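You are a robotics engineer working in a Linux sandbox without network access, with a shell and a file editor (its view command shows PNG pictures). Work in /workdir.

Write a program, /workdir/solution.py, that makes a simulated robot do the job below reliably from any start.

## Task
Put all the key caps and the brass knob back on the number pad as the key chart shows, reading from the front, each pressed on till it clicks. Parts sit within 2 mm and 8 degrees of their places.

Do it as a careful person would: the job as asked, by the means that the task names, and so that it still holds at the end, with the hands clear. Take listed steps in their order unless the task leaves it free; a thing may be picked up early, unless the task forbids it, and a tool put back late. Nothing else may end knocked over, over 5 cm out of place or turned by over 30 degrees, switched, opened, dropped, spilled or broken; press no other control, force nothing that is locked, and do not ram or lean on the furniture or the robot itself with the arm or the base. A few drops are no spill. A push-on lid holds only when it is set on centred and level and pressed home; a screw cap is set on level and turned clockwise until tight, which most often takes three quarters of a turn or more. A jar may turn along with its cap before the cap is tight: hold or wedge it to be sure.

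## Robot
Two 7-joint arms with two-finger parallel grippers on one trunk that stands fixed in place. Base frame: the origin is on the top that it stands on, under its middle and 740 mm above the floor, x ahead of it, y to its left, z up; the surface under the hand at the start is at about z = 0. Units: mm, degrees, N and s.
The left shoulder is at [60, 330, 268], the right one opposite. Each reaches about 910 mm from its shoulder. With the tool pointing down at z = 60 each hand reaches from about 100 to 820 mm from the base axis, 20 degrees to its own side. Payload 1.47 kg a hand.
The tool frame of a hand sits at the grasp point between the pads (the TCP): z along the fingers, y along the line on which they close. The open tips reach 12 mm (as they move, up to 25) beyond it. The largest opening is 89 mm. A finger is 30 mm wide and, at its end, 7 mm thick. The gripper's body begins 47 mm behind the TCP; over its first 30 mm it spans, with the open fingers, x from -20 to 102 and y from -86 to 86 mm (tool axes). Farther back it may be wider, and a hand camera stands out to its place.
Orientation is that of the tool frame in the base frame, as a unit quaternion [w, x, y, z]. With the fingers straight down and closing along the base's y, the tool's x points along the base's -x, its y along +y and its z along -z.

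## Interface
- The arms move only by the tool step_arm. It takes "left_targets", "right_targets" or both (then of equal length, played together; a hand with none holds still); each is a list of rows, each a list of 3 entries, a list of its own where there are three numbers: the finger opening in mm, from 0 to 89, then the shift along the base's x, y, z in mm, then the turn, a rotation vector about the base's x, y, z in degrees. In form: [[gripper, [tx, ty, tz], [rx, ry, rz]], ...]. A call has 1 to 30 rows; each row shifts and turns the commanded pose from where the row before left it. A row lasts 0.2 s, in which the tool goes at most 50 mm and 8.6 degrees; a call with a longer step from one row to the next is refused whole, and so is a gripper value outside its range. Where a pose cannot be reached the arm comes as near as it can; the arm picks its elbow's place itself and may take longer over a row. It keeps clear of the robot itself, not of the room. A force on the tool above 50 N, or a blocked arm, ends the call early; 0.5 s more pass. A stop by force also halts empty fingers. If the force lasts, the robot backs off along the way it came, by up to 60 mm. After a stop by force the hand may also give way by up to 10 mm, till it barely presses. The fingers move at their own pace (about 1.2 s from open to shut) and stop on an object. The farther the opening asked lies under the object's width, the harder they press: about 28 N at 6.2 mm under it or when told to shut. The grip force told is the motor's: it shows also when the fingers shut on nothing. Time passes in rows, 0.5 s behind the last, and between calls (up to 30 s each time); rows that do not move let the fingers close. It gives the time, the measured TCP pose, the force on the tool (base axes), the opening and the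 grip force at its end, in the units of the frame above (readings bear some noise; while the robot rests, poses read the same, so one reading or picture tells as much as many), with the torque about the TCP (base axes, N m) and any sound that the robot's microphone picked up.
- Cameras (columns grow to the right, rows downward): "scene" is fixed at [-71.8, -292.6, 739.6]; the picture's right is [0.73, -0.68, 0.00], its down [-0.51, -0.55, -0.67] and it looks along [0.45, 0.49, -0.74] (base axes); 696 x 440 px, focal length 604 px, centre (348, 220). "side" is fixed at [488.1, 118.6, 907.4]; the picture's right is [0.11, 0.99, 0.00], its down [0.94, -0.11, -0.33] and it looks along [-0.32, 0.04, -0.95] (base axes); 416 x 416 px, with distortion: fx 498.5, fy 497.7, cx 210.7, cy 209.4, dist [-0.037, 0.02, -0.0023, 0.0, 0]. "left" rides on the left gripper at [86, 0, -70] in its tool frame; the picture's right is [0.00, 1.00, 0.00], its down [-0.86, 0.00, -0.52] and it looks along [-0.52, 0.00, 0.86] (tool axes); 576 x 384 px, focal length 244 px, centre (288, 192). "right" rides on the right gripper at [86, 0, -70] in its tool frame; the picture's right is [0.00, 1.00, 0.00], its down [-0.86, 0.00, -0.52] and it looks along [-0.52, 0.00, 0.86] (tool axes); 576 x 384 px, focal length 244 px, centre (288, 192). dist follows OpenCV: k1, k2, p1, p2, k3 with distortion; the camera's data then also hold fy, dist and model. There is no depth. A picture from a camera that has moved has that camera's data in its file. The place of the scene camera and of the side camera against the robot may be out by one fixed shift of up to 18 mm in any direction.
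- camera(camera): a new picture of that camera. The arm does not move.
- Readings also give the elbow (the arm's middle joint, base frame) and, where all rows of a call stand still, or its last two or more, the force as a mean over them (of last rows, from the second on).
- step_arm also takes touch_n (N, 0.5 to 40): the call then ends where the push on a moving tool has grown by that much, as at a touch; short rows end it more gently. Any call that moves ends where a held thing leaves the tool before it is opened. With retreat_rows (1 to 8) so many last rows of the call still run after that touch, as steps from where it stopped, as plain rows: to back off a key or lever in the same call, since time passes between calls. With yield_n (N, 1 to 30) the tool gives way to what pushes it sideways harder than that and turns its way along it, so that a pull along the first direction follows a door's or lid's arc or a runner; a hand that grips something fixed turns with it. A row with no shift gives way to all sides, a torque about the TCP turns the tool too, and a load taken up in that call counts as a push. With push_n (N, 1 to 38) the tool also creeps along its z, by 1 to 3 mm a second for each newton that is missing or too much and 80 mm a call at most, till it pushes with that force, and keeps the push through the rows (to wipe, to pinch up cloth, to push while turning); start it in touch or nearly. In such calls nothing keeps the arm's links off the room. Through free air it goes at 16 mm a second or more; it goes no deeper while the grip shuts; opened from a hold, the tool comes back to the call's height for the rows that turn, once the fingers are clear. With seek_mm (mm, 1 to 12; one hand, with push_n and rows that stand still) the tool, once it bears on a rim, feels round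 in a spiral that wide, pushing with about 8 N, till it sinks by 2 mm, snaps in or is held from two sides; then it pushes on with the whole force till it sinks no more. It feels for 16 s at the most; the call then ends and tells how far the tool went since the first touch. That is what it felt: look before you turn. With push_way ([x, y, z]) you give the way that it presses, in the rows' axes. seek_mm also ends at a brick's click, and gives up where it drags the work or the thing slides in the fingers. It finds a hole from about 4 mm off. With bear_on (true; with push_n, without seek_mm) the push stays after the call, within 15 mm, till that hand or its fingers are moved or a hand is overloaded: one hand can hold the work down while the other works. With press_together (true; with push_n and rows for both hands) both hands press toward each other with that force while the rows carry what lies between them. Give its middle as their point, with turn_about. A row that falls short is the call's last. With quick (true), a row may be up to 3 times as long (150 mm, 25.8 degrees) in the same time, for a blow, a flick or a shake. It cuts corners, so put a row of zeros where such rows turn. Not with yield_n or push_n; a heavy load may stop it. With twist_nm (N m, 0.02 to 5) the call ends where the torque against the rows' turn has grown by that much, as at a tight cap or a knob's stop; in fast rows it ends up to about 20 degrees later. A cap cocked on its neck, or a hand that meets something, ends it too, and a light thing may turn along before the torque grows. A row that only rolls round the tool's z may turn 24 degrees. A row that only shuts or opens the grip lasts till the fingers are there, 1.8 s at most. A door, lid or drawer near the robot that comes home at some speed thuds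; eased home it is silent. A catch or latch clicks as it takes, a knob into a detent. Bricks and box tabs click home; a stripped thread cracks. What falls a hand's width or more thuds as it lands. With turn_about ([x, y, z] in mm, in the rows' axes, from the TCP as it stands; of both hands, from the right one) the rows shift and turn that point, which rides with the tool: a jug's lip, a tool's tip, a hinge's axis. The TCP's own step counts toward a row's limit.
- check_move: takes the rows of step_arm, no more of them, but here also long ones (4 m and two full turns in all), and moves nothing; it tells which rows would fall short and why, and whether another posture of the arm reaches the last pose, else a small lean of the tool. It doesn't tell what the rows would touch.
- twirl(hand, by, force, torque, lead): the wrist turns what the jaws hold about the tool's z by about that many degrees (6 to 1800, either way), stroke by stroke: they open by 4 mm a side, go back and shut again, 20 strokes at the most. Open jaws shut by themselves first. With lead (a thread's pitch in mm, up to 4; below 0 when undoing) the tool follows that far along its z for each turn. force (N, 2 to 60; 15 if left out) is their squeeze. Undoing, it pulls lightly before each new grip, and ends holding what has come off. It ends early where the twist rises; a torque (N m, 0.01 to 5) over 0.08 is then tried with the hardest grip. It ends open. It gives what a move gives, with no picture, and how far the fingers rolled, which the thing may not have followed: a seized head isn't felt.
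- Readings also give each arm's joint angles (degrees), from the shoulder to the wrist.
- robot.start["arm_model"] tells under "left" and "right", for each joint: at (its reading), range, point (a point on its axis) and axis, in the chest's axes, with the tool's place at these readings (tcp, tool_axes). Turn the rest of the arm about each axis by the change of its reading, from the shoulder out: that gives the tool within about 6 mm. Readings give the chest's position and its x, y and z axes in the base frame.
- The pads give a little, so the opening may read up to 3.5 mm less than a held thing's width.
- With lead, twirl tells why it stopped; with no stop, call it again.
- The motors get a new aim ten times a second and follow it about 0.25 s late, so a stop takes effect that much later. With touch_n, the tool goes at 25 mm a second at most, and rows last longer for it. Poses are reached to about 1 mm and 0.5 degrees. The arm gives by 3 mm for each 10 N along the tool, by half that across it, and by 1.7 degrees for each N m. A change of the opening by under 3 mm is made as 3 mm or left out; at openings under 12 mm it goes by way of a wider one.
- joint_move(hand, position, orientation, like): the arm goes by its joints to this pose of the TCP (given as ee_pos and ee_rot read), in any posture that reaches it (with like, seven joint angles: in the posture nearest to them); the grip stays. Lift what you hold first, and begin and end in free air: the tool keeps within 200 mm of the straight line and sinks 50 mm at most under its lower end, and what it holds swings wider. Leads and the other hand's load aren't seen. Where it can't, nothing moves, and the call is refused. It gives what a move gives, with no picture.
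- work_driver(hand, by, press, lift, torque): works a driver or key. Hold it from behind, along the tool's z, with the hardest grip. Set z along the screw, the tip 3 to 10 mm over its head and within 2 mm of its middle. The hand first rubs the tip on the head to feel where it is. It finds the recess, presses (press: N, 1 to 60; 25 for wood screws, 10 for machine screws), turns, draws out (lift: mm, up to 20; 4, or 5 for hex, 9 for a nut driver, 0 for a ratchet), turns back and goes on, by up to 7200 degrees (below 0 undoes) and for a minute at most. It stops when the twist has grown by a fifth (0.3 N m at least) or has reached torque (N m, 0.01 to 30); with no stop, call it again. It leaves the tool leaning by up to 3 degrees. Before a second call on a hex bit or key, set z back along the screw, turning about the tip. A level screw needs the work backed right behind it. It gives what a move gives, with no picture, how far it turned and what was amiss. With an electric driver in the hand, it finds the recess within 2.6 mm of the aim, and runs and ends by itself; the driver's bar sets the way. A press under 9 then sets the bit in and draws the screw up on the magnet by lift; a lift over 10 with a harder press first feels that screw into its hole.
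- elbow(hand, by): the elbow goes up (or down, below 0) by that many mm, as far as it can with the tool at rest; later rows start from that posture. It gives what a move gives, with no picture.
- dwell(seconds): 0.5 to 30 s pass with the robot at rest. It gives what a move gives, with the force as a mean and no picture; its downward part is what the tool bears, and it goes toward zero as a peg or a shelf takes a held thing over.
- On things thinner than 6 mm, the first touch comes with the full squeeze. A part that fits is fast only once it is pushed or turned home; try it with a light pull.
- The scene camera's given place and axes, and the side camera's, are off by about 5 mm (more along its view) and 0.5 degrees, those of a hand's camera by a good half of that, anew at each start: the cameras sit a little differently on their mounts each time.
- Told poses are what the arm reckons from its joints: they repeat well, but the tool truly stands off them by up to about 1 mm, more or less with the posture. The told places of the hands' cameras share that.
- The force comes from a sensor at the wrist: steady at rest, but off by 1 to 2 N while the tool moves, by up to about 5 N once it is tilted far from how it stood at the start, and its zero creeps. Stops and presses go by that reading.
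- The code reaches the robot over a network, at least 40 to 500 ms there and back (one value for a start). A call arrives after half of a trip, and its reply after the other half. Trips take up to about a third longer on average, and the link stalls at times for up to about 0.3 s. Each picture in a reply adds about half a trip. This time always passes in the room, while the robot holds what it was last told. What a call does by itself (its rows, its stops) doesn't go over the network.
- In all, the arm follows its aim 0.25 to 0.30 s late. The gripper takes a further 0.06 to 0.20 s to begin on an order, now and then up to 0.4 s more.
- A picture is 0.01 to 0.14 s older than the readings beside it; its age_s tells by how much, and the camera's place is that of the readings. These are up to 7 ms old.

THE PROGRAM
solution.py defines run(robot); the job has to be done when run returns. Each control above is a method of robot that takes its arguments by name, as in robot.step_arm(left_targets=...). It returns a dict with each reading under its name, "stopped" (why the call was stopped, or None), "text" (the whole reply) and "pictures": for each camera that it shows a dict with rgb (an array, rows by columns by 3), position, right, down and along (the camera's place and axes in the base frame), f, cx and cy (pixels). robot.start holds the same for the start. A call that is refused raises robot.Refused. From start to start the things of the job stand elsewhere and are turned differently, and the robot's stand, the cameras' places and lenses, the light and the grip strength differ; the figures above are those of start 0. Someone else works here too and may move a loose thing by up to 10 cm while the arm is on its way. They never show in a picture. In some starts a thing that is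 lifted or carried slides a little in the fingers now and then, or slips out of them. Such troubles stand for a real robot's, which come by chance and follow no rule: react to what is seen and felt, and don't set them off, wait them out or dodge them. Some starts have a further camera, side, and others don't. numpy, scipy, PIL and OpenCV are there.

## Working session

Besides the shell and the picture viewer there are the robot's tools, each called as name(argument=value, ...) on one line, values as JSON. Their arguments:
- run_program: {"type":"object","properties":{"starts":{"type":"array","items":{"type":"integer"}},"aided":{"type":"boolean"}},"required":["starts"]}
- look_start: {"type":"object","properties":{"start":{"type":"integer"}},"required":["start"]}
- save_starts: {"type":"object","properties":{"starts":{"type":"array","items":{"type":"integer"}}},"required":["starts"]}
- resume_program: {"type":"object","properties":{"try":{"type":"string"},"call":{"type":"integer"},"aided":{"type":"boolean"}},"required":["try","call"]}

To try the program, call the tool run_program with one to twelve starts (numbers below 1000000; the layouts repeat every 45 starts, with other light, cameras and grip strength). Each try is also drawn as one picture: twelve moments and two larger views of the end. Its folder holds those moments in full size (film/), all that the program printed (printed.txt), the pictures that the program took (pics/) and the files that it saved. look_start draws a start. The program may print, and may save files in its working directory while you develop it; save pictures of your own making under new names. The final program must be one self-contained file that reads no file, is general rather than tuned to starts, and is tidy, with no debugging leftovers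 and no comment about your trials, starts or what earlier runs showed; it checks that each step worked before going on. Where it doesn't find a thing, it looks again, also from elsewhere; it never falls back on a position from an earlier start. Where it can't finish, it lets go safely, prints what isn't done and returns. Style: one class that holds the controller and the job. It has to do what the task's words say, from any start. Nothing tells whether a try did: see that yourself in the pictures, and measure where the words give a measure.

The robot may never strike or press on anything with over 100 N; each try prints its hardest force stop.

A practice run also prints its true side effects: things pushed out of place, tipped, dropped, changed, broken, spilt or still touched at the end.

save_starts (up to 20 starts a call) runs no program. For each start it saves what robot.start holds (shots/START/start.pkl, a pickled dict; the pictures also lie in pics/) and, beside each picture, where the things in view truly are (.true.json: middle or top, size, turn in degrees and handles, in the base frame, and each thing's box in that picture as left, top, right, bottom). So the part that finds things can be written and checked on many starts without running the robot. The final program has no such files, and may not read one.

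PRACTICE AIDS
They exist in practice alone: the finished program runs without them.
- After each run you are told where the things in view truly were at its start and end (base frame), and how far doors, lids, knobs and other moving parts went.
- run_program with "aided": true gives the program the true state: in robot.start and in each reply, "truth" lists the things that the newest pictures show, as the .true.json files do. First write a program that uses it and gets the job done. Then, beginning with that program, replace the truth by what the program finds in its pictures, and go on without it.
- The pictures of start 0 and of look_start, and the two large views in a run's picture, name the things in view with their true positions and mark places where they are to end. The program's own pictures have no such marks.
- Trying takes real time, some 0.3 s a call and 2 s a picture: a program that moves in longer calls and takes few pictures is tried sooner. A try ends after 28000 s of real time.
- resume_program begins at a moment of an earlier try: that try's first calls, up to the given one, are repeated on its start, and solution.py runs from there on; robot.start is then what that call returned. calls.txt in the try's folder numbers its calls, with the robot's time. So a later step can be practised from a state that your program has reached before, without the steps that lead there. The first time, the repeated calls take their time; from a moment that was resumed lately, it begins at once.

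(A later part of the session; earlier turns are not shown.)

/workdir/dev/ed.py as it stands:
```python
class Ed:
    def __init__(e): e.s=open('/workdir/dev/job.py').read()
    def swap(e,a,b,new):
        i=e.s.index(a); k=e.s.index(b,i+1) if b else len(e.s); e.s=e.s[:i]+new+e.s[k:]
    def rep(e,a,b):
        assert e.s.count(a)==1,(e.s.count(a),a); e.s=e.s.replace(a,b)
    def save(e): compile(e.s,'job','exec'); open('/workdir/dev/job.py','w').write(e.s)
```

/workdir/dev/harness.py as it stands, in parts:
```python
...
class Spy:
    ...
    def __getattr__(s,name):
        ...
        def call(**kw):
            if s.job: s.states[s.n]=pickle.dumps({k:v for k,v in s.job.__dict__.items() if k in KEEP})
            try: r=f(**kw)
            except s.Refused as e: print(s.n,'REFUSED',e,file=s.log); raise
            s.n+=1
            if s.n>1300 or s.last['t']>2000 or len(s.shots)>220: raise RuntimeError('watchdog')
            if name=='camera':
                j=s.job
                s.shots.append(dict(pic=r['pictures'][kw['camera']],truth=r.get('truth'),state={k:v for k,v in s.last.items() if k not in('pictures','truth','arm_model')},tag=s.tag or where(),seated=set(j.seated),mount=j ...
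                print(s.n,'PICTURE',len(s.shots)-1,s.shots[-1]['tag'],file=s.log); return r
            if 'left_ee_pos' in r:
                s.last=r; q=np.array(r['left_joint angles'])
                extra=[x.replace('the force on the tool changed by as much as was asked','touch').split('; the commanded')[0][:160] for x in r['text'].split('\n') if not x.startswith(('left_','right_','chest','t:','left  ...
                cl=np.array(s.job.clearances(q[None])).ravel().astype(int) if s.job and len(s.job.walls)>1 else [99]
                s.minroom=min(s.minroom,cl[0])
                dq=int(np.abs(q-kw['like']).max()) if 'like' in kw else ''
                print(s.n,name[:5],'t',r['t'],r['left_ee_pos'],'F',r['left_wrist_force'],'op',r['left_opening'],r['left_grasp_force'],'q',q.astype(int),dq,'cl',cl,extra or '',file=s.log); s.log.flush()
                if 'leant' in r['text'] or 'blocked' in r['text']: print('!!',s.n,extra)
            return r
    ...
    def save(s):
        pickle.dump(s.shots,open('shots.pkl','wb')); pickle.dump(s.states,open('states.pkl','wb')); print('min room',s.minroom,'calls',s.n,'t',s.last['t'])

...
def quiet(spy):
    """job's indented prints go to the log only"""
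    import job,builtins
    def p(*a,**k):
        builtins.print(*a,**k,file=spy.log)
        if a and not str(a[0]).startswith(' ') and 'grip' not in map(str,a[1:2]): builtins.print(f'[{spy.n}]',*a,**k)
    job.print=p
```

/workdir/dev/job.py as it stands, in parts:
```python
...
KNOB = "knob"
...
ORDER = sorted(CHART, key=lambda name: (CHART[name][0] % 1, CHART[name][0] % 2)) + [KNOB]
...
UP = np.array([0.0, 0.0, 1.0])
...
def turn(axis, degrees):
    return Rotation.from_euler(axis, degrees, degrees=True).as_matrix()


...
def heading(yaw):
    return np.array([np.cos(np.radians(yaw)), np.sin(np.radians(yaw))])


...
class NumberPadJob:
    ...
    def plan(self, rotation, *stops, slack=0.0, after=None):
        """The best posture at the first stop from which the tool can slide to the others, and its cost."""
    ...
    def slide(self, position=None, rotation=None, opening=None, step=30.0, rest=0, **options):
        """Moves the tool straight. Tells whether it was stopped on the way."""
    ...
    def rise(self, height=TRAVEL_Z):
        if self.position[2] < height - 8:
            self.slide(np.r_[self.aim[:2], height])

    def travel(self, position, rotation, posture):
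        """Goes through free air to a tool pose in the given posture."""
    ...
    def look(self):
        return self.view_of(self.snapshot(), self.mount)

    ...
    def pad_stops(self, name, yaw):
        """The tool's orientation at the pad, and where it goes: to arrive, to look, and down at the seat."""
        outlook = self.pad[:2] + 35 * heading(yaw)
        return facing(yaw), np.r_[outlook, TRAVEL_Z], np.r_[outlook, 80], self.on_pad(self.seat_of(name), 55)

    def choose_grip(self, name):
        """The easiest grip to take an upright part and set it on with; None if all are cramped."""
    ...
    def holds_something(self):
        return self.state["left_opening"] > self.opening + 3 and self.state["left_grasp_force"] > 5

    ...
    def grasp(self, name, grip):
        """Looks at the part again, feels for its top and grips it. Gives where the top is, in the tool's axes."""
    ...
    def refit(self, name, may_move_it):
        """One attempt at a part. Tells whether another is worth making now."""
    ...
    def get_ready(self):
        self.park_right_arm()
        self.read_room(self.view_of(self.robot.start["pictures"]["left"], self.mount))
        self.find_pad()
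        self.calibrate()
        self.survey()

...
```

View /tmp/a.png

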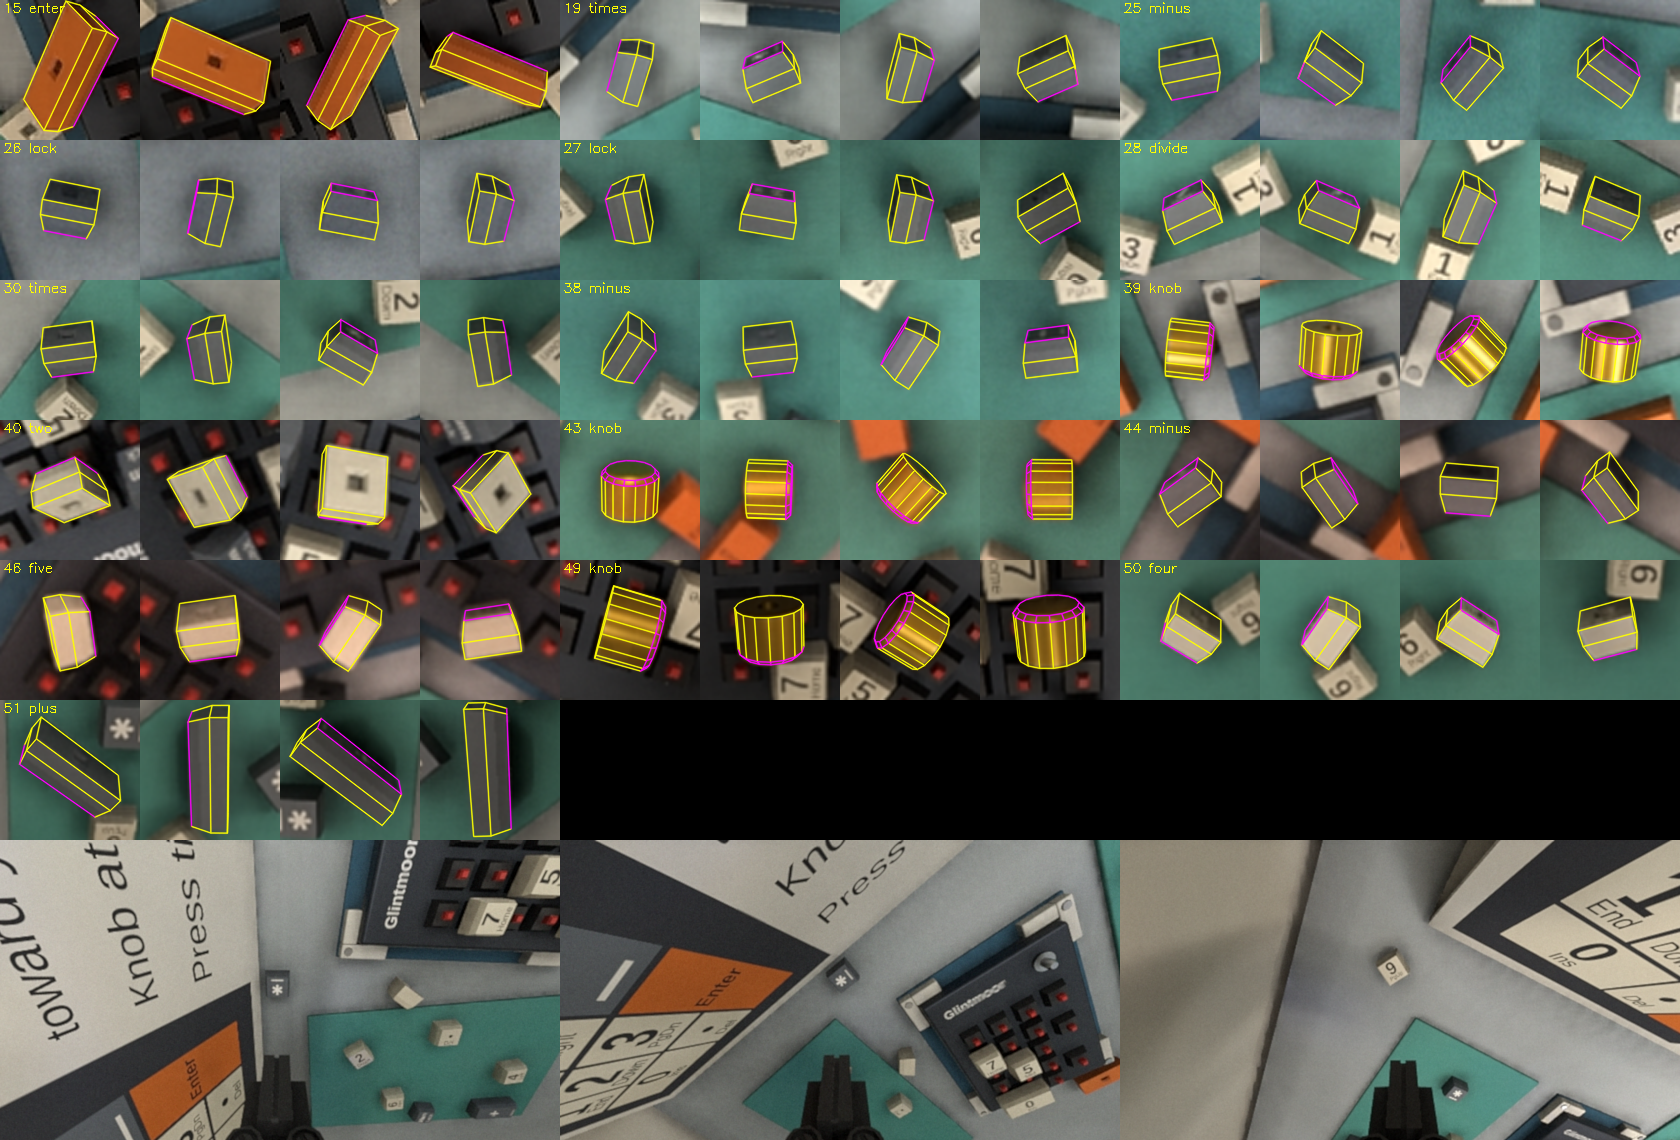

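```bash
cd /workdir/dev; cat > /tmp/e.py <<'E'
import sys; sys.path.insert(0,'/workdir/dev')
from ed import Ed
e=Ed()
e.rep("(16, (0, 8, 14))","(8, (0, 8, 18))"); e.rep("TRAVEL_FLOOR = 52.0","TRAVEL_FLOOR = 58.0")
e.save()
E
python /tmp/e.py; sed -i "s/s.n>1300 or s.last\['t'\]>2000 or len(s.shots)>220/s.n>2000 or s.last['t']>3000 or len(s.shots)>330/" harness.py
cat > drv_rec.py <<'E'
import sys,pickle
sys.path.insert(0,'/workdir/dev')
from job import *
from harness import Spy,quiet
def run(robot):
    spy=Spy(robot); j=spy.job=NumberPadJob(spy); quiet(spy); pickle.dump(robot.start,open('start.pkl','wb'))
    rng=np.random.default_rng(int(abs(robot.start['left_ee_pos'][0])*10+robot.start['pictures']['left']['rgb'].sum()))
    def attempts(name):
        for k in range(7):
            if spy.last['t']>1500: return k
            try:
                if name in j.seated or not j.refit(name,True): return k
            except Setback as e: print(name,'!',e)
        return 7
    try:
        j.get_ready(); print('found',len(j.loose))
        names=[n for n in ORDER if n in j.loose]
        w=np.array([3 if n in ('zero','plus','enter',KNOB) else 1 for n in names])
        for name in rng.choice(names,len(names),False,w/w.sum()):
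            name=str(name)
            if spy.last['t']>1000: break
            try:
                grip=name in j.loose and j.choose_grip(name)
                if not grip: continue
                j.grasp(name,grip); j.rise()
                rotation,above,outlook,low=j.pad_stops(name,grip.seat_yaw)
                above=above+np.r_[rng.uniform(-30,30),rng.uniform(-50,50),0]-np.r_[35*heading(grip.seat_yaw),0]
                j.travel(above,rotation,j.plan(rotation,above)[1])
                j.slide(above-UP*rng.choice([0,28])); j.slide(opening=j.state['left_opening']+8,rest=3)
                j.last_seen[name]=j.position
                j.look(); t=[t for t in spy.shots[-1]['truth'] if t['name'].startswith(name) or name==KNOB and 'knob' in t['name']]
                print(f'[{spy.n}] DROP',name,t and (((t[0]['centre']-j.pad[:3])@turn('z',j.pad[3])).round().tolist(),t[0]['tilt']))
                k=attempts(name); print('  ->',k,'attempts',name in j.seated)
            except Setback as e:
                print(name,e)
                if j.holds_something(): j.slide(opening=45,rest=2)
    finally: spy.save()
E
sed -i "s/'grip' not in map(str,a\[1:2\])/str((a+('',))[1]) not in('grip','hold','sought') and a[0]!='calib'/" harness.py; tail -2 harness.py; python lint.py; cp drv_rec.py ../solution.py
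```

```text
        if a and not str(a[0]).startswith(' ') and str((a+('',))[1]) not in('grip','hold','sought') and a[0]!='calib': builtins.print(f'[{spy.n}]',*a,**k)
    job.print=p
undefined attrs set() unused {'refit_all', 'get_ready'}
undefined set() unused {'NumberPadJob', 'PITCH'}
lines 1354 long [685, 694, 914, 923, 1012, 1141, 1154, 1187, 1234]
```

run_program(starts=[0,4,10,13,21,31,38,44], aided=true)

```text
start 0: the program ran to its end; ended at 1562 s after 721 calls; force stops 0; side effects: none; picture: runs/030_start0/film.png
truly, at the start (base frame, mm): brass knob middle [242.0, -60.0, 12.0], turned 85.0 degrees; lock key cap middle [316.0, 332.0, 10.0], turned -98.0 degrees; divide key cap middle [312.0, -20.0, 10.0], turned -101.0 degrees; times key cap middle [384.0, 289.0, 10.0], turned -88.0 degrees; minus key cap middle [378.0, -26.0, 10.0], turned -90.0 degrees; seven key cap middle [291.0, -65.0, 10.0], turned 145.0 degrees; eight key cap middle [374.0, -72.0, 10.0], turned -5.0 degrees; nine key cap middle [382.0, 335.0, 10.0], turned 2.0 degrees; plus key cap middle [250.0, 330.0, 10.0], turned -88.0 degrees; four key cap middle [252.0, 284.0, 10.0], turned -82.0 degrees; five key cap middle [246.0, -14.0, 10.0], turned -85.0 degrees; six key cap middle [318.0, 287.0, 10.0], turned -76.0 degrees; one key cap middle [316.0, 26.0, 10.0], turned -87.0 degrees; two key cap middle [386.0, 243.0, 10.0], turned -96.0 degrees; three key cap middle [382.0, 20.0, 10.0], turned -107.0 degrees; enter key cap middle [250.0, 31.0, 10.0], turned -95.0 degrees
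truly, at the end (base frame, mm): brass knob middle [376.0, 92.0, 30.0], turned -83.0 degrees; lock key cap middle [316.0, 332.0, 10.0], turned -98.0 degrees; divide key cap middle [305.0, 133.0, 33.0], turned -10.0 degrees; times key cap middle [384.0, 289.0, 10.0], turned -88.0 degrees; minus key cap middle [378.0, -26.0, 10.0], turned -90.0 degrees; seven key cap middle [291.0, -65.0, 10.0], turned 145.0 degrees; eight key cap middle [374.0, -72.0, 10.0], turned -5.0 degrees; nine key cap middle [382.0, 335.0, 10.0], turned 2.0 degrees; plus key cap middle [250.0, 330.0, 10.0], turned -88.0 degrees; four key cap middle [252.0, 284.0, 10.0], turned -82.0 degrees; five key cap middle [246.0, -14.0, 10.0], turned -85.0 degrees; six key cap middle [318.0, 287.0, 10.0], turned -76.0 degrees; one key cap middle [297.0, 157.0, 31.0], turned -95.0 degrees; two key cap middle [362.0, 15.0, 10.0], turned -95.0 degrees; three key cap middle [294.0, 119.0, 31.0], turned -95.0 degrees; enter key cap middle [250.0, 31.0, 10.0], turned -95.0 degrees
found 18
[65] DROP three ([5.0, -2.0, 31.0], 44)
  -> 3 attempts True
[207] DROP one ([0.0, -100.0, 10.0], 0)
  -> 1 attempts True
[269] DROP knob ([-2.0, -94.0, 14.0], 90)
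  -> 2 attempts True
[357] DROP divide ([-9.0, 6.0, 33.0], 89)
divide ! no clear way for the arm
divide ! no clear way for the arm
divide ! no clear way for the arm
divide ! no clear way for the arm
  -> 4 attempts False
min room 6 calls 721 t 1561.4

start 4: the program crashed; ended at 67 s after 42 calls; force stops 0; side effects: none; picture: runs/030_start4/film.png
truly, at the start (base frame, mm): brass knob middle [268.0, 82.0, 12.0], turned 95.0 degrees; lock key cap middle [245.0, 477.0, 10.0], turned -90.0 degrees; divide key cap middle [330.0, 133.0, 10.0], turned -91.0 degrees; times key cap middle [318.0, 443.0, 10.0], turned -80.0 degrees; minus key cap middle [396.0, 139.0, 10.0], turned -80.0 degrees; seven key cap middle [334.0, 87.0, 10.0], turned -175.0 degrees; eight key cap middle [399.0, 93.0, 10.0], turned 5.0 degrees; nine key cap middle [314.0, 503.0, 10.0], turned 167.0 degrees; plus key cap middle [180.0, 465.0, 10.0], turned -80.0 degrees; four key cap middle [188.0, 420.0, 10.0], turned -74.0 degrees; five key cap middle [264.0, 128.0, 10.0], turned -75.0 degrees; six key cap middle [253.0, 431.0, 10.0], turned -68.0 degrees; one key cap middle [326.0, 179.0, 10.0], turned -77.0 degrees; two key cap middle [326.0, 397.0, 10.0], turned -88.0 degrees; three key cap middle [379.0, 197.0, 10.0], turned -84.0 degrees; enter key cap middle [268.0, 185.0, 10.0], turned 115.0 degrees
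truly, at the end (base frame, mm): brass knob middle [268.0, 82.0, 12.0], turned 95.0 degrees; lock key cap middle [245.0, 477.0, 10.0], turned -90.0 degrees; divide key cap middle [330.0, 133.0, 10.0], turned -91.0 degrees; times key cap middle [318.0, 443.0, 10.0], turned -80.0 degrees; minus key cap middle [396.0, 139.0, 10.0], turned -80.0 degrees; seven key cap middle [334.0, 87.0, 10.0], turned -175.0 degrees; eight key cap middle [399.0, 93.0, 10.0], turned 5.0 degrees; nine key cap middle [314.0, 503.0, 10.0], turned 167.0 degrees; plus key cap middle [180.0, 465.0, 10.0], turned -80.0 degrees; four key cap middle [188.0, 420.0, 10.0], turned -74.0 degrees; five key cap middle [264.0, 128.0, 10.0], turned -75.0 degrees; six key cap middle [253.0, 431.0, 10.0], turned -68.0 degrees; one key cap middle [326.0, 179.0, 10.0], turned -77.0 degrees; two key cap middle [326.0, 397.0, 10.0], turned -88.0 degrees; three key cap middle [379.0, 197.0, 10.0], turned -84.0 degrees; enter key cap middle [268.0, 185.0, 10.0], turned 115.0 degrees
^^^^^^^^^^^^^^^^^^^^^^^^^^^^^^^^^^^^^^^^^^^^^^^^^^^^^^
  File "/workdir/dev/harness.py", line 12, in call
    try: r=f(**kw)
           ~^^^^^^
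           ~~~~~~~~~~~~^^
Refused: it found no way there; nothing moved

During handling of the above exception, another exception occurred:

Traceback (most recent call last):
  File "/workdir/dev/job.py", line 434, in swing_to
    self.state = self.robot.joint_move(hand="left", position=position.tolist(),
                 ~~~~~~~~~~~~~~~~~~~~~^^^^^^^^^^^^^^^^^^^^^^^^^^^^^^^^^^^^^^^^^
  File "/workdir/dev/harness.py", line 12, in call
    try: r=f(**kw)
           ~^^^^^^
Refused: it found no way there; nothing moved

During handling of the above exception, another exception occurred:

Traceback (most recent call last):
  File "solution.py", line 16, in run
    j.get_ready(); print('found',len(j.loose))
    ~~~~~~~~~~~^^
  File "/workdir/dev/job.py", line 1343, in get_ready
    self.survey()
    ~~~~~~~~~~~^^
  File "/workdir/dev/job.py", line 981, in survey
    if self.face(spot):
       ~~~~~~~~~^^^^^^
  File "/workdir/dev/job.py", line 500, in face
    self.travel(*pose)
    ~~~~~~~~~~~^^^^^^^
  File "/workdir/dev/job.py", line 459, in travel
    self.swing_to(stage)
    ~~~~~~~~~~~~~^^^^^^^
  File "/workdir/dev/job.py", line 440, in swing_to
    self.swing_to(posture, position, rotation)
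    ~~~~~~~~~~~~~^^^^^^^^^^^^^^^^^^^^^^^^^^^^^
  File "/workdir/dev/job.py", line 440, in swing_to
    self.swing_to(posture, position, rotation)
    ~~~~~~~~~~~~~^^^^^^^^^^^^^^^^^^^^^^^^^^^^^
  File "/workdir/dev/job.py", line 438, in swing_to
    raise Setback(f"the arm refused a move ({refusal})")
job.Setback: the arm refused a move (it found no way there; nothing moved)

start 10: the program ran to its end; ended at 1347 s after 605 calls; force stops 0; side effects: none; picture: runs/030_start10/film.png
truly, at the start (base frame, mm): brass knob middle [271.0, -19.0, 12.0], turned 86.0 degrees; lock key cap middle [298.0, 393.0, 10.0], turned -107.0 degrees; divide key cap middle [340.0, 23.0, 10.0], turned -100.0 degrees; times key cap middle [358.0, 339.0, 10.0], turned -97.0 degrees; minus key cap middle [406.0, 19.0, 10.0], turned -89.0 degrees; seven key cap middle [330.0, -35.0, 10.0], turned 69.0 degrees; eight key cap middle [417.0, -33.0, 10.0], turned -132.0 degrees; nine key cap middle [363.0, 385.0, 10.0], turned -7.0 degrees; plus key cap middle [249.0, 399.0, 10.0], turned 152.0 degrees; four key cap middle [227.0, 356.0, 10.0], turned -91.0 degrees; five key cap middle [287.0, 25.0, 10.0], turned -83.0 degrees; six key cap middle [292.0, 347.0, 10.0], turned -85.0 degrees; one key cap middle [343.0, 69.0, 10.0], turned -86.0 degrees; two key cap middle [352.0, 293.0, 10.0], turned -105.0 degrees; three key cap middle [409.0, 65.0, 10.0], turned -106.0 degrees; enter key cap middle [277.0, 73.0, 10.0], turned -94.0 degrees
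truly, at the end (base frame, mm): brass knob middle [271.0, -19.0, 12.0], turned 86.0 degrees; lock key cap middle [377.0, 196.0, 31.0], turned -93.0 degrees; divide key cap middle [340.0, 23.0, 10.0], turned -100.0 degrees; times key cap middle [358.0, 339.0, 10.0], turned -97.0 degrees; minus key cap middle [374.0, 139.0, 31.0], turned -94.0 degrees; seven key cap middle [330.0, -35.0, 10.0], turned 69.0 degrees; eight key cap middle [417.0, -33.0, 10.0], turned -132.0 degrees; nine key cap middle [363.0, 385.0, 10.0], turned -7.0 degrees; plus key cap middle [249.0, 399.0, 10.0], turned 152.0 degrees; four key cap middle [227.0, 356.0, 10.0], turned -91.0 degrees; five key cap middle [288.0, 17.0, 10.0], turned -111.0 degrees; six key cap middle [337.0, 160.0, 31.0], turned -93.0 degrees; one key cap middle [343.0, 69.0, 10.0], turned -86.0 degrees; two key cap middle [352.0, 293.0, 10.0], turned -105.0 degrees; three key cap middle [409.0, 65.0, 10.0], turned -106.0 degrees; enter key cap middle [307.0, 143.0, 31.0], turned -94.0 degrees
found 18
[65] DROP enter ([-1.0, -30.0, 31.0], 141)
  -> 3 attempts True
[177] DROP minus ([34.0, 136.0, 10.0], 180)
  -> 3 attempts True
[293] DROP six ([23.0, 2.0, 31.0], 42)
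  -> 2 attempts True
[376] DROP lock ([-42.0, 91.0, 6.0], 0)
  -> 1 attempts True
[443] DROP zero []
  -> 7 attempts False
min room 23 calls 605 t 1346.6

start 13: the program ran to its end; ended at 1478 s after 763 calls; force stops 0; side effects: none; picture: runs/030_start13/film.png
truly, at the start (base frame, mm): brass knob middle [257.0, 2.0, 12.0], turned 94.0 degrees; lock key cap middle [281.0, 446.0, 10.0], turned -146.0 degrees; divide key cap middle [320.0, 52.0, 10.0], turned -92.0 degrees; times key cap middle [368.0, 379.0, 10.0], turned -134.0 degrees; minus key cap middle [386.0, 56.0, 10.0], turned -81.0 degrees; seven key cap middle [323.0, 6.0, 10.0], turned -176.0 degrees; eight key cap middle [389.0, 11.0, 10.0], turned 4.0 degrees; nine key cap middle [370.0, 426.0, 10.0], turned 30.0 degrees; plus key cap middle [226.0, 432.0, 10.0], turned -94.0 degrees; four key cap middle [221.0, 397.0, 10.0], turned 74.0 degrees; five key cap middle [254.0, 48.0, 10.0], turned -76.0 degrees; six key cap middle [277.0, 393.0, 10.0], turned 116.0 degrees; one key cap middle [317.0, 98.0, 10.0], turned -78.0 degrees; two key cap middle [352.0, 331.0, 10.0], turned -102.0 degrees; three key cap middle [383.0, 102.0, 10.0], turned -98.0 degrees; enter key cap middle [251.0, 94.0, 10.0], turned -86.0 degrees
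truly, at the end (base frame, mm): brass knob middle [257.0, 2.0, 12.0], turned 94.0 degrees; lock key cap middle [281.0, 446.0, 10.0], turned -146.0 degrees; divide key cap middle [320.0, 52.0, 10.0], turned -91.0 degrees; times key cap middle [353.0, 360.0, 10.0], turned -87.0 degrees; minus key cap middle [386.0, 56.0, 10.0], turned -81.0 degrees; seven key cap middle [323.0, 6.0, 10.0], turned -176.0 degrees; eight key cap middle [389.0, 11.0, 10.0], turned 4.0 degrees; nine key cap middle [317.0, 397.0, 44.0], turned -178.0 degrees; plus key cap middle [226.0, 432.0, 10.0], turned -94.0 degrees; four key cap middle [221.0, 397.0, 10.0], turned 74.0 degrees; five key cap middle [290.0, 95.0, 10.0], turned -176.0 degrees; six key cap middle [277.0, 393.0, 10.0], turned 116.0 degrees; one key cap middle [339.0, 94.0, 10.0], turned -86.0 degrees; two key cap middle [334.0, 435.0, 42.0], turned -178.0 degrees; three key cap middle [383.0, 102.0, 10.0], turned -98.0 degrees; enter key cap middle [296.0, 443.0, 43.0], turned -178.0 degrees
found 18
[66] DROP enter ([28.0, -10.0, 31.0], 44)
  -> 2 attempts True
[153] DROP two ([-17.0, -95.0, 10.0], 180)
  -> 3 attempts True
[290] DROP nine ([-33.0, -70.0, 10.0], 94)
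  -> 2 attempts True
five the arm was stopped on its way
[401] DROP one ([101.0, -71.0, 9.0], 93)
[544] one: the arm was stopped (stopped in row 2 (left hand): the held thing left the tool; the commanded pose is now the measured one)
[685] one: the pad is not seen where it was
[720] one: the pad is not seen where it was
[754] one: the pad is not seen where it was
  -> 7 attempts False
min room 11 calls 763 t 1477.5

start 21: the program ran to its end; ended at 1474 s after 767 calls; force stops 0; side effects: none; picture: runs/030_start21/film.png
truly, at the start (base frame, mm): brass knob middle [279.0, -14.0, 12.0], turned 87.0 degrees; lock key cap middle [363.0, 403.0, 10.0], turned -102.0 degrees; divide key cap middle [347.0, 29.0, 10.0], turned -99.0 degrees; times key cap middle [427.0, 354.0, 10.0], turned -92.0 degrees; minus key cap middle [413.0, 26.0, 10.0], turned -88.0 degrees; seven key cap middle [334.0, -11.0, 10.0], turned -103.0 degrees; eight key cap middle [411.0, -20.0, 10.0], turned -3.0 degrees; nine key cap middle [429.0, 400.0, 10.0], turned -2.0 degrees; plus key cap middle [316.0, 398.0, 10.0], turned -85.0 degrees; four key cap middle [295.0, 360.0, 10.0], turned -86.0 degrees; five key cap middle [281.0, 32.0, 10.0], turned -83.0 degrees; six key cap middle [361.0, 357.0, 10.0], turned -80.0 degrees; one key cap middle [349.0, 75.0, 10.0], turned -85.0 degrees; two key cap middle [425.0, 308.0, 10.0], turned -100.0 degrees; three key cap middle [415.0, 72.0, 10.0], turned -105.0 degrees; enter key cap middle [283.0, 78.0, 10.0], turned -93.0 degrees
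truly, at the end (base frame, mm): brass knob middle [340.0, 179.0, 35.0], turned -3.0 degrees; lock key cap middle [363.0, 403.0, 10.0], turned -102.0 degrees; divide key cap middle [376.0, 22.0, 10.0], turned -98.0 degrees; times key cap middle [427.0, 354.0, 10.0], turned -92.0 degrees; minus key cap middle [413.0, 26.0, 10.0], turned -88.0 degrees; seven key cap middle [334.0, -11.0, 10.0], turned -103.0 degrees; eight key cap middle [411.0, -20.0, 10.0], turned -3.0 degrees; nine key cap middle [429.0, 400.0, 10.0], turned -2.0 degrees; plus key cap middle [316.0, 398.0, 10.0], turned -85.0 degrees; four key cap middle [295.0, 360.0, 10.0], turned -86.0 degrees; five key cap middle [322.0, 39.0, 10.0], turned -93.0 degrees; six key cap middle [361.0, 357.0, 10.0], turned -80.0 degrees; one key cap middle [349.0, 75.0, 10.0], turned -85.0 degrees; two key cap middle [425.0, 308.0, 10.0], turned -100.0 degrees; three key cap middle [415.0, 72.0, 10.0], turned -105.0 degrees; enter key cap middle [283.0, 78.0, 10.0], turned -93.0 degrees
found 18
[66] DROP knob ([10.0, 8.0, 35.0], 78)
  -> 0 attempts False
[249] DROP five ([24.0, -32.0, 28.0], 23)
[346] five: it did not go onto its stem
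[427] five: it did not go onto its stem
[510] five: it did not go onto its stem
[593] five: it did not go onto its stem
[674] five: it did not go onto its stem
[757] five: it did not go onto its stem
  -> 7 attempts False
min room 10 calls 767 t 1473.4

start 31: the program ran to its end; ended at 1041 s after 484 calls; force stops 0; side effects: np eight is still touched; np nine is still touched; picture: runs/030_start31/film.png
truly, at the start (base frame, mm): brass knob middle [218.0, 306.0, 12.0], turned 92.0 degrees; lock key cap middle [186.0, 696.0, 10.0], turned -93.0 degrees; divide key cap middle [283.0, 354.0, 10.0], turned -94.0 degrees; times key cap middle [257.0, 659.0, 10.0], turned -83.0 degrees; minus key cap middle [349.0, 356.0, 10.0], turned -83.0 degrees; seven key cap middle [284.0, 308.0, 10.0], turned -178.0 degrees; eight key cap middle [350.0, 310.0, 10.0], turned 2.0 degrees; nine key cap middle [251.0, 704.0, 10.0], turned 7.0 degrees; plus key cap middle [120.0, 688.0, 10.0], turned -83.0 degrees; four key cap middle [126.0, 642.0, 10.0], turned -77.0 degrees; five key cap middle [217.0, 352.0, 10.0], turned -78.0 degrees; six key cap middle [192.0, 650.0, 10.0], turned -71.0 degrees; one key cap middle [291.0, 401.0, 10.0], turned 1.0 degrees; two key cap middle [263.0, 613.0, 10.0], turned -91.0 degrees; three key cap middle [329.0, 394.0, 10.0], turned 94.0 degrees; enter key cap middle [215.0, 398.0, 10.0], turned -88.0 degrees
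truly, at the end (base frame, mm): brass knob middle [219.0, 306.0, 12.0], turned 93.0 degrees; lock key cap middle [186.0, 696.0, 10.0], turned -93.0 degrees; divide key cap middle [283.0, 354.0, 10.0], turned -94.0 degrees; times key cap middle [319.0, 494.0, 31.0], turned -90.0 degrees; minus key cap middle [319.0, 475.0, 31.0], turned -90.0 degrees; seven key cap middle [284.0, 308.0, 10.0], turned -178.0 degrees; eight key cap middle [299.0, 512.0, 31.0], turned -89.0 degrees; nine key cap middle [299.0, 493.0, 31.0], turned -89.0 degrees; plus key cap middle [120.0, 688.0, 10.0], turned -83.0 degrees; four key cap middle [126.0, 642.0, 10.0], turned -77.0 degrees; five key cap middle [217.0, 352.0, 10.0], turned -78.0 degrees; six key cap middle [192.0, 650.0, 10.0], turned -71.0 degrees; one key cap middle [291.0, 401.0, 10.0], turned 1.0 degrees; two key cap middle [263.0, 613.0, 10.0], turned -91.0 degrees; three key cap middle [329.0, 394.0, 10.0], turned 94.0 degrees; enter key cap middle [215.0, 397.0, 10.0], turned -88.0 degrees
found 18
[73] DROP minus ([11.0, 27.0, 32.0], 139)
  -> 3 attempts True
[183] DROP nine ([-0.0, 77.0, 6.0], 0)
  -> 1 attempts True
knob the arm was stopped (stopped in row 3 (left hand): the held thing left the tool; the commanded pose is now the measured one)
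[255] DROP times ([-10.0, -35.0, 28.0], 93)
  -> 2 attempts True
[357] DROP eight ([-85.0, -50.0, 6.0], 0)
[380] eight: it does not lie as it was seen
[394] eight: it does not lie as it was seen
[408] eight: it does not lie as it was seen
[422] eight: it does not lie as it was seen
[446] eight: the arm was stopped (stopped in row 2 (left hand): the held thing left the tool; the commanded pose is now the measured one)
  -> 6 attempts True
min room 26 calls 484 t 1040.8

start 38: the program ran to its end; ended at 1420 s after 709 calls; force stops 0; side effects: np six is still touched; picture: runs/030_start38/film.png
truly, at the start (base frame, mm): brass knob middle [267.0, 73.0, 12.0], turned 97.0 degrees; lock key cap middle [272.0, 478.0, 10.0], turned -99.0 degrees; divide key cap middle [327.0, 127.0, 10.0], turned -89.0 degrees; times key cap middle [339.0, 433.0, 10.0], turned -89.0 degrees; minus key cap middle [393.0, 135.0, 10.0], turned -78.0 degrees; seven key cap middle [344.0, 91.0, 10.0], turned -159.0 degrees; eight key cap middle [398.0, 90.0, 10.0], turned 7.0 degrees; nine key cap middle [338.0, 479.0, 10.0], turned 1.0 degrees; plus key cap middle [206.0, 477.0, 10.0], turned -89.0 degrees; four key cap middle [207.0, 431.0, 10.0], turned -83.0 degrees; five key cap middle [262.0, 119.0, 10.0], turned -73.0 degrees; six key cap middle [280.0, 426.0, 10.0], turned -1.0 degrees; one key cap middle [322.0, 173.0, 10.0], turned -75.0 degrees; two key cap middle [353.0, 380.0, 10.0], turned 56.0 degrees; three key cap middle [390.0, 170.0, 10.0], turned 5.0 degrees; enter key cap middle [256.0, 165.0, 10.0], turned -83.0 degrees
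truly, at the end (base frame, mm): brass knob middle [363.0, 248.0, 30.0], turned 135.0 degrees; lock key cap middle [272.0, 478.0, 10.0], turned -99.0 degrees; divide key cap middle [327.0, 127.0, 10.0], turned -89.0 degrees; times key cap middle [339.0, 433.0, 10.0], turned -89.0 degrees; minus key cap middle [393.0, 135.0, 10.0], turned -78.0 degrees; seven key cap middle [392.0, 175.0, 10.0], turned -175.0 degrees; eight key cap middle [398.0, 90.0, 10.0], turned 7.0 degrees; nine key cap middle [150.0, 274.0, 9.0], turned -57.0 degrees; plus key cap middle [206.0, 477.0, 10.0], turned -89.0 degrees; four key cap middle [207.0, 431.0, 10.0], turned -83.0 degrees; five key cap middle [263.0, 391.0, 10.0], turned 4.0 degrees; six key cap middle [296.0, 262.0, 31.0], turned -83.0 degrees; one key cap middle [310.0, 399.0, 10.0], turned 5.0 degrees; two key cap middle [351.0, 167.0, 10.0], turned 4.0 degrees; three key cap middle [279.0, 119.0, 10.0], turned 5.0 degrees; enter key cap middle [269.0, 241.0, 31.0], turned -85.0 degrees
found 18
[79] DROP nine ([-145.0, 14.0, 8.0], 93)
[110] nine: the arm was stopped (stopped in row 2 (left hand): the held thing left the tool; the commanded pose is now the measured one)
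  -> 7 attempts False
[327] DROP knob ([0.0, -44.0, 28.0], 89)
  -> 2 attempts True
[413] DROP enter ([-18.0, -2.0, 30.0], 45)
  -> 2 attempts True
[503] DROP six ([-12.0, 100.0, 9.0], 180)
  -> 3 attempts True
min room 22 calls 709 t 1419.9

start 44: the program ran to its end; ended at 1075 s after 528 calls; force stops 0; side effects: none; picture: runs/030_start44/film.png
truly, at the start (base frame, mm): brass knob middle [225.0, 257.0, 12.0], turned 92.0 degrees; lock key cap middle [172.0, 641.0, 10.0], turned 13.0 degrees; divide key cap middle [289.0, 306.0, 10.0], turned -94.0 degrees; times key cap middle [258.0, 601.0, 10.0], turned -86.0 degrees; minus key cap middle [355.0, 308.0, 10.0], turned -83.0 degrees; seven key cap middle [291.0, 260.0, 10.0], turned -178.0 degrees; eight key cap middle [357.0, 262.0, 10.0], turned 2.0 degrees; nine key cap middle [255.0, 647.0, 10.0], turned 4.0 degrees; plus key cap middle [123.0, 637.0, 10.0], turned -86.0 degrees; four key cap middle [122.0, 605.0, 10.0], turned -88.0 degrees; five key cap middle [223.0, 303.0, 10.0], turned -78.0 degrees; six key cap middle [192.0, 596.0, 10.0], turned -74.0 degrees; one key cap middle [287.0, 352.0, 10.0], turned -80.0 degrees; two key cap middle [261.0, 555.0, 10.0], turned -94.0 degrees; three key cap middle [353.0, 354.0, 10.0], turned -100.0 degrees; enter key cap middle [202.0, 359.0, 10.0], turned 85.0 degrees
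truly, at the end (base frame, mm): brass knob middle [244.0, 297.0, 14.0], turned -89.0 degrees; lock key cap middle [172.0, 641.0, 10.0], turned 13.0 degrees; divide key cap middle [289.0, 306.0, 10.0], turned -94.0 degrees; times key cap middle [258.0, 601.0, 10.0], turned -86.0 degrees; minus key cap middle [355.0, 308.0, 10.0], turned -83.0 degrees; seven key cap middle [291.0, 260.0, 10.0], turned -178.0 degrees; eight key cap middle [357.0, 262.0, 10.0], turned 2.0 degrees; nine key cap middle [255.0, 647.0, 10.0], turned 4.0 degrees; plus key cap middle [258.0, 340.0, 10.0], turned 92.0 degrees; four key cap middle [258.0, 340.0, 22.0], turned 2.0 degrees; five key cap middle [205.0, 328.0, 10.0], turned -68.0 degrees; six key cap middle [192.0, 596.0, 10.0], turned -74.0 degrees; one key cap middle [287.0, 352.0, 10.0], turned -80.0 degrees; two key cap middle [261.0, 555.0, 10.0], turned -94.0 degrees; three key cap middle [353.0, 354.0, 10.0], turned -100.0 degrees; enter key cap middle [202.0, 359.0, 10.0], turned 85.0 degrees
found 18
[84] DROP plus ([52.0, -10.0, 31.0], 158)
  -> 7 attempts False
[272] DROP knob ([28.0, -2.0, 33.0], 135)
[319] knob: the fingers did not get down beside it
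[334] knob: something stands in the way
[349] knob: something stands in the way
[364] knob: something stands in the way
[379] knob: something stands in the way
[395] knob: something stands in the way
  -> 7 attempts False
[417] DROP four ([-25.0, 4.0, 31.0], 37)
[459] four: the fingers did not get down beside it
[474] four: it does not lie as it was seen
[490] four: the fingers did not get down beside it
[524] four: it does not lie as it was seen
[528] four: it does not lie as it was seen
  -> 7 attempts False
min room 38 calls 528 t 1075.3
```

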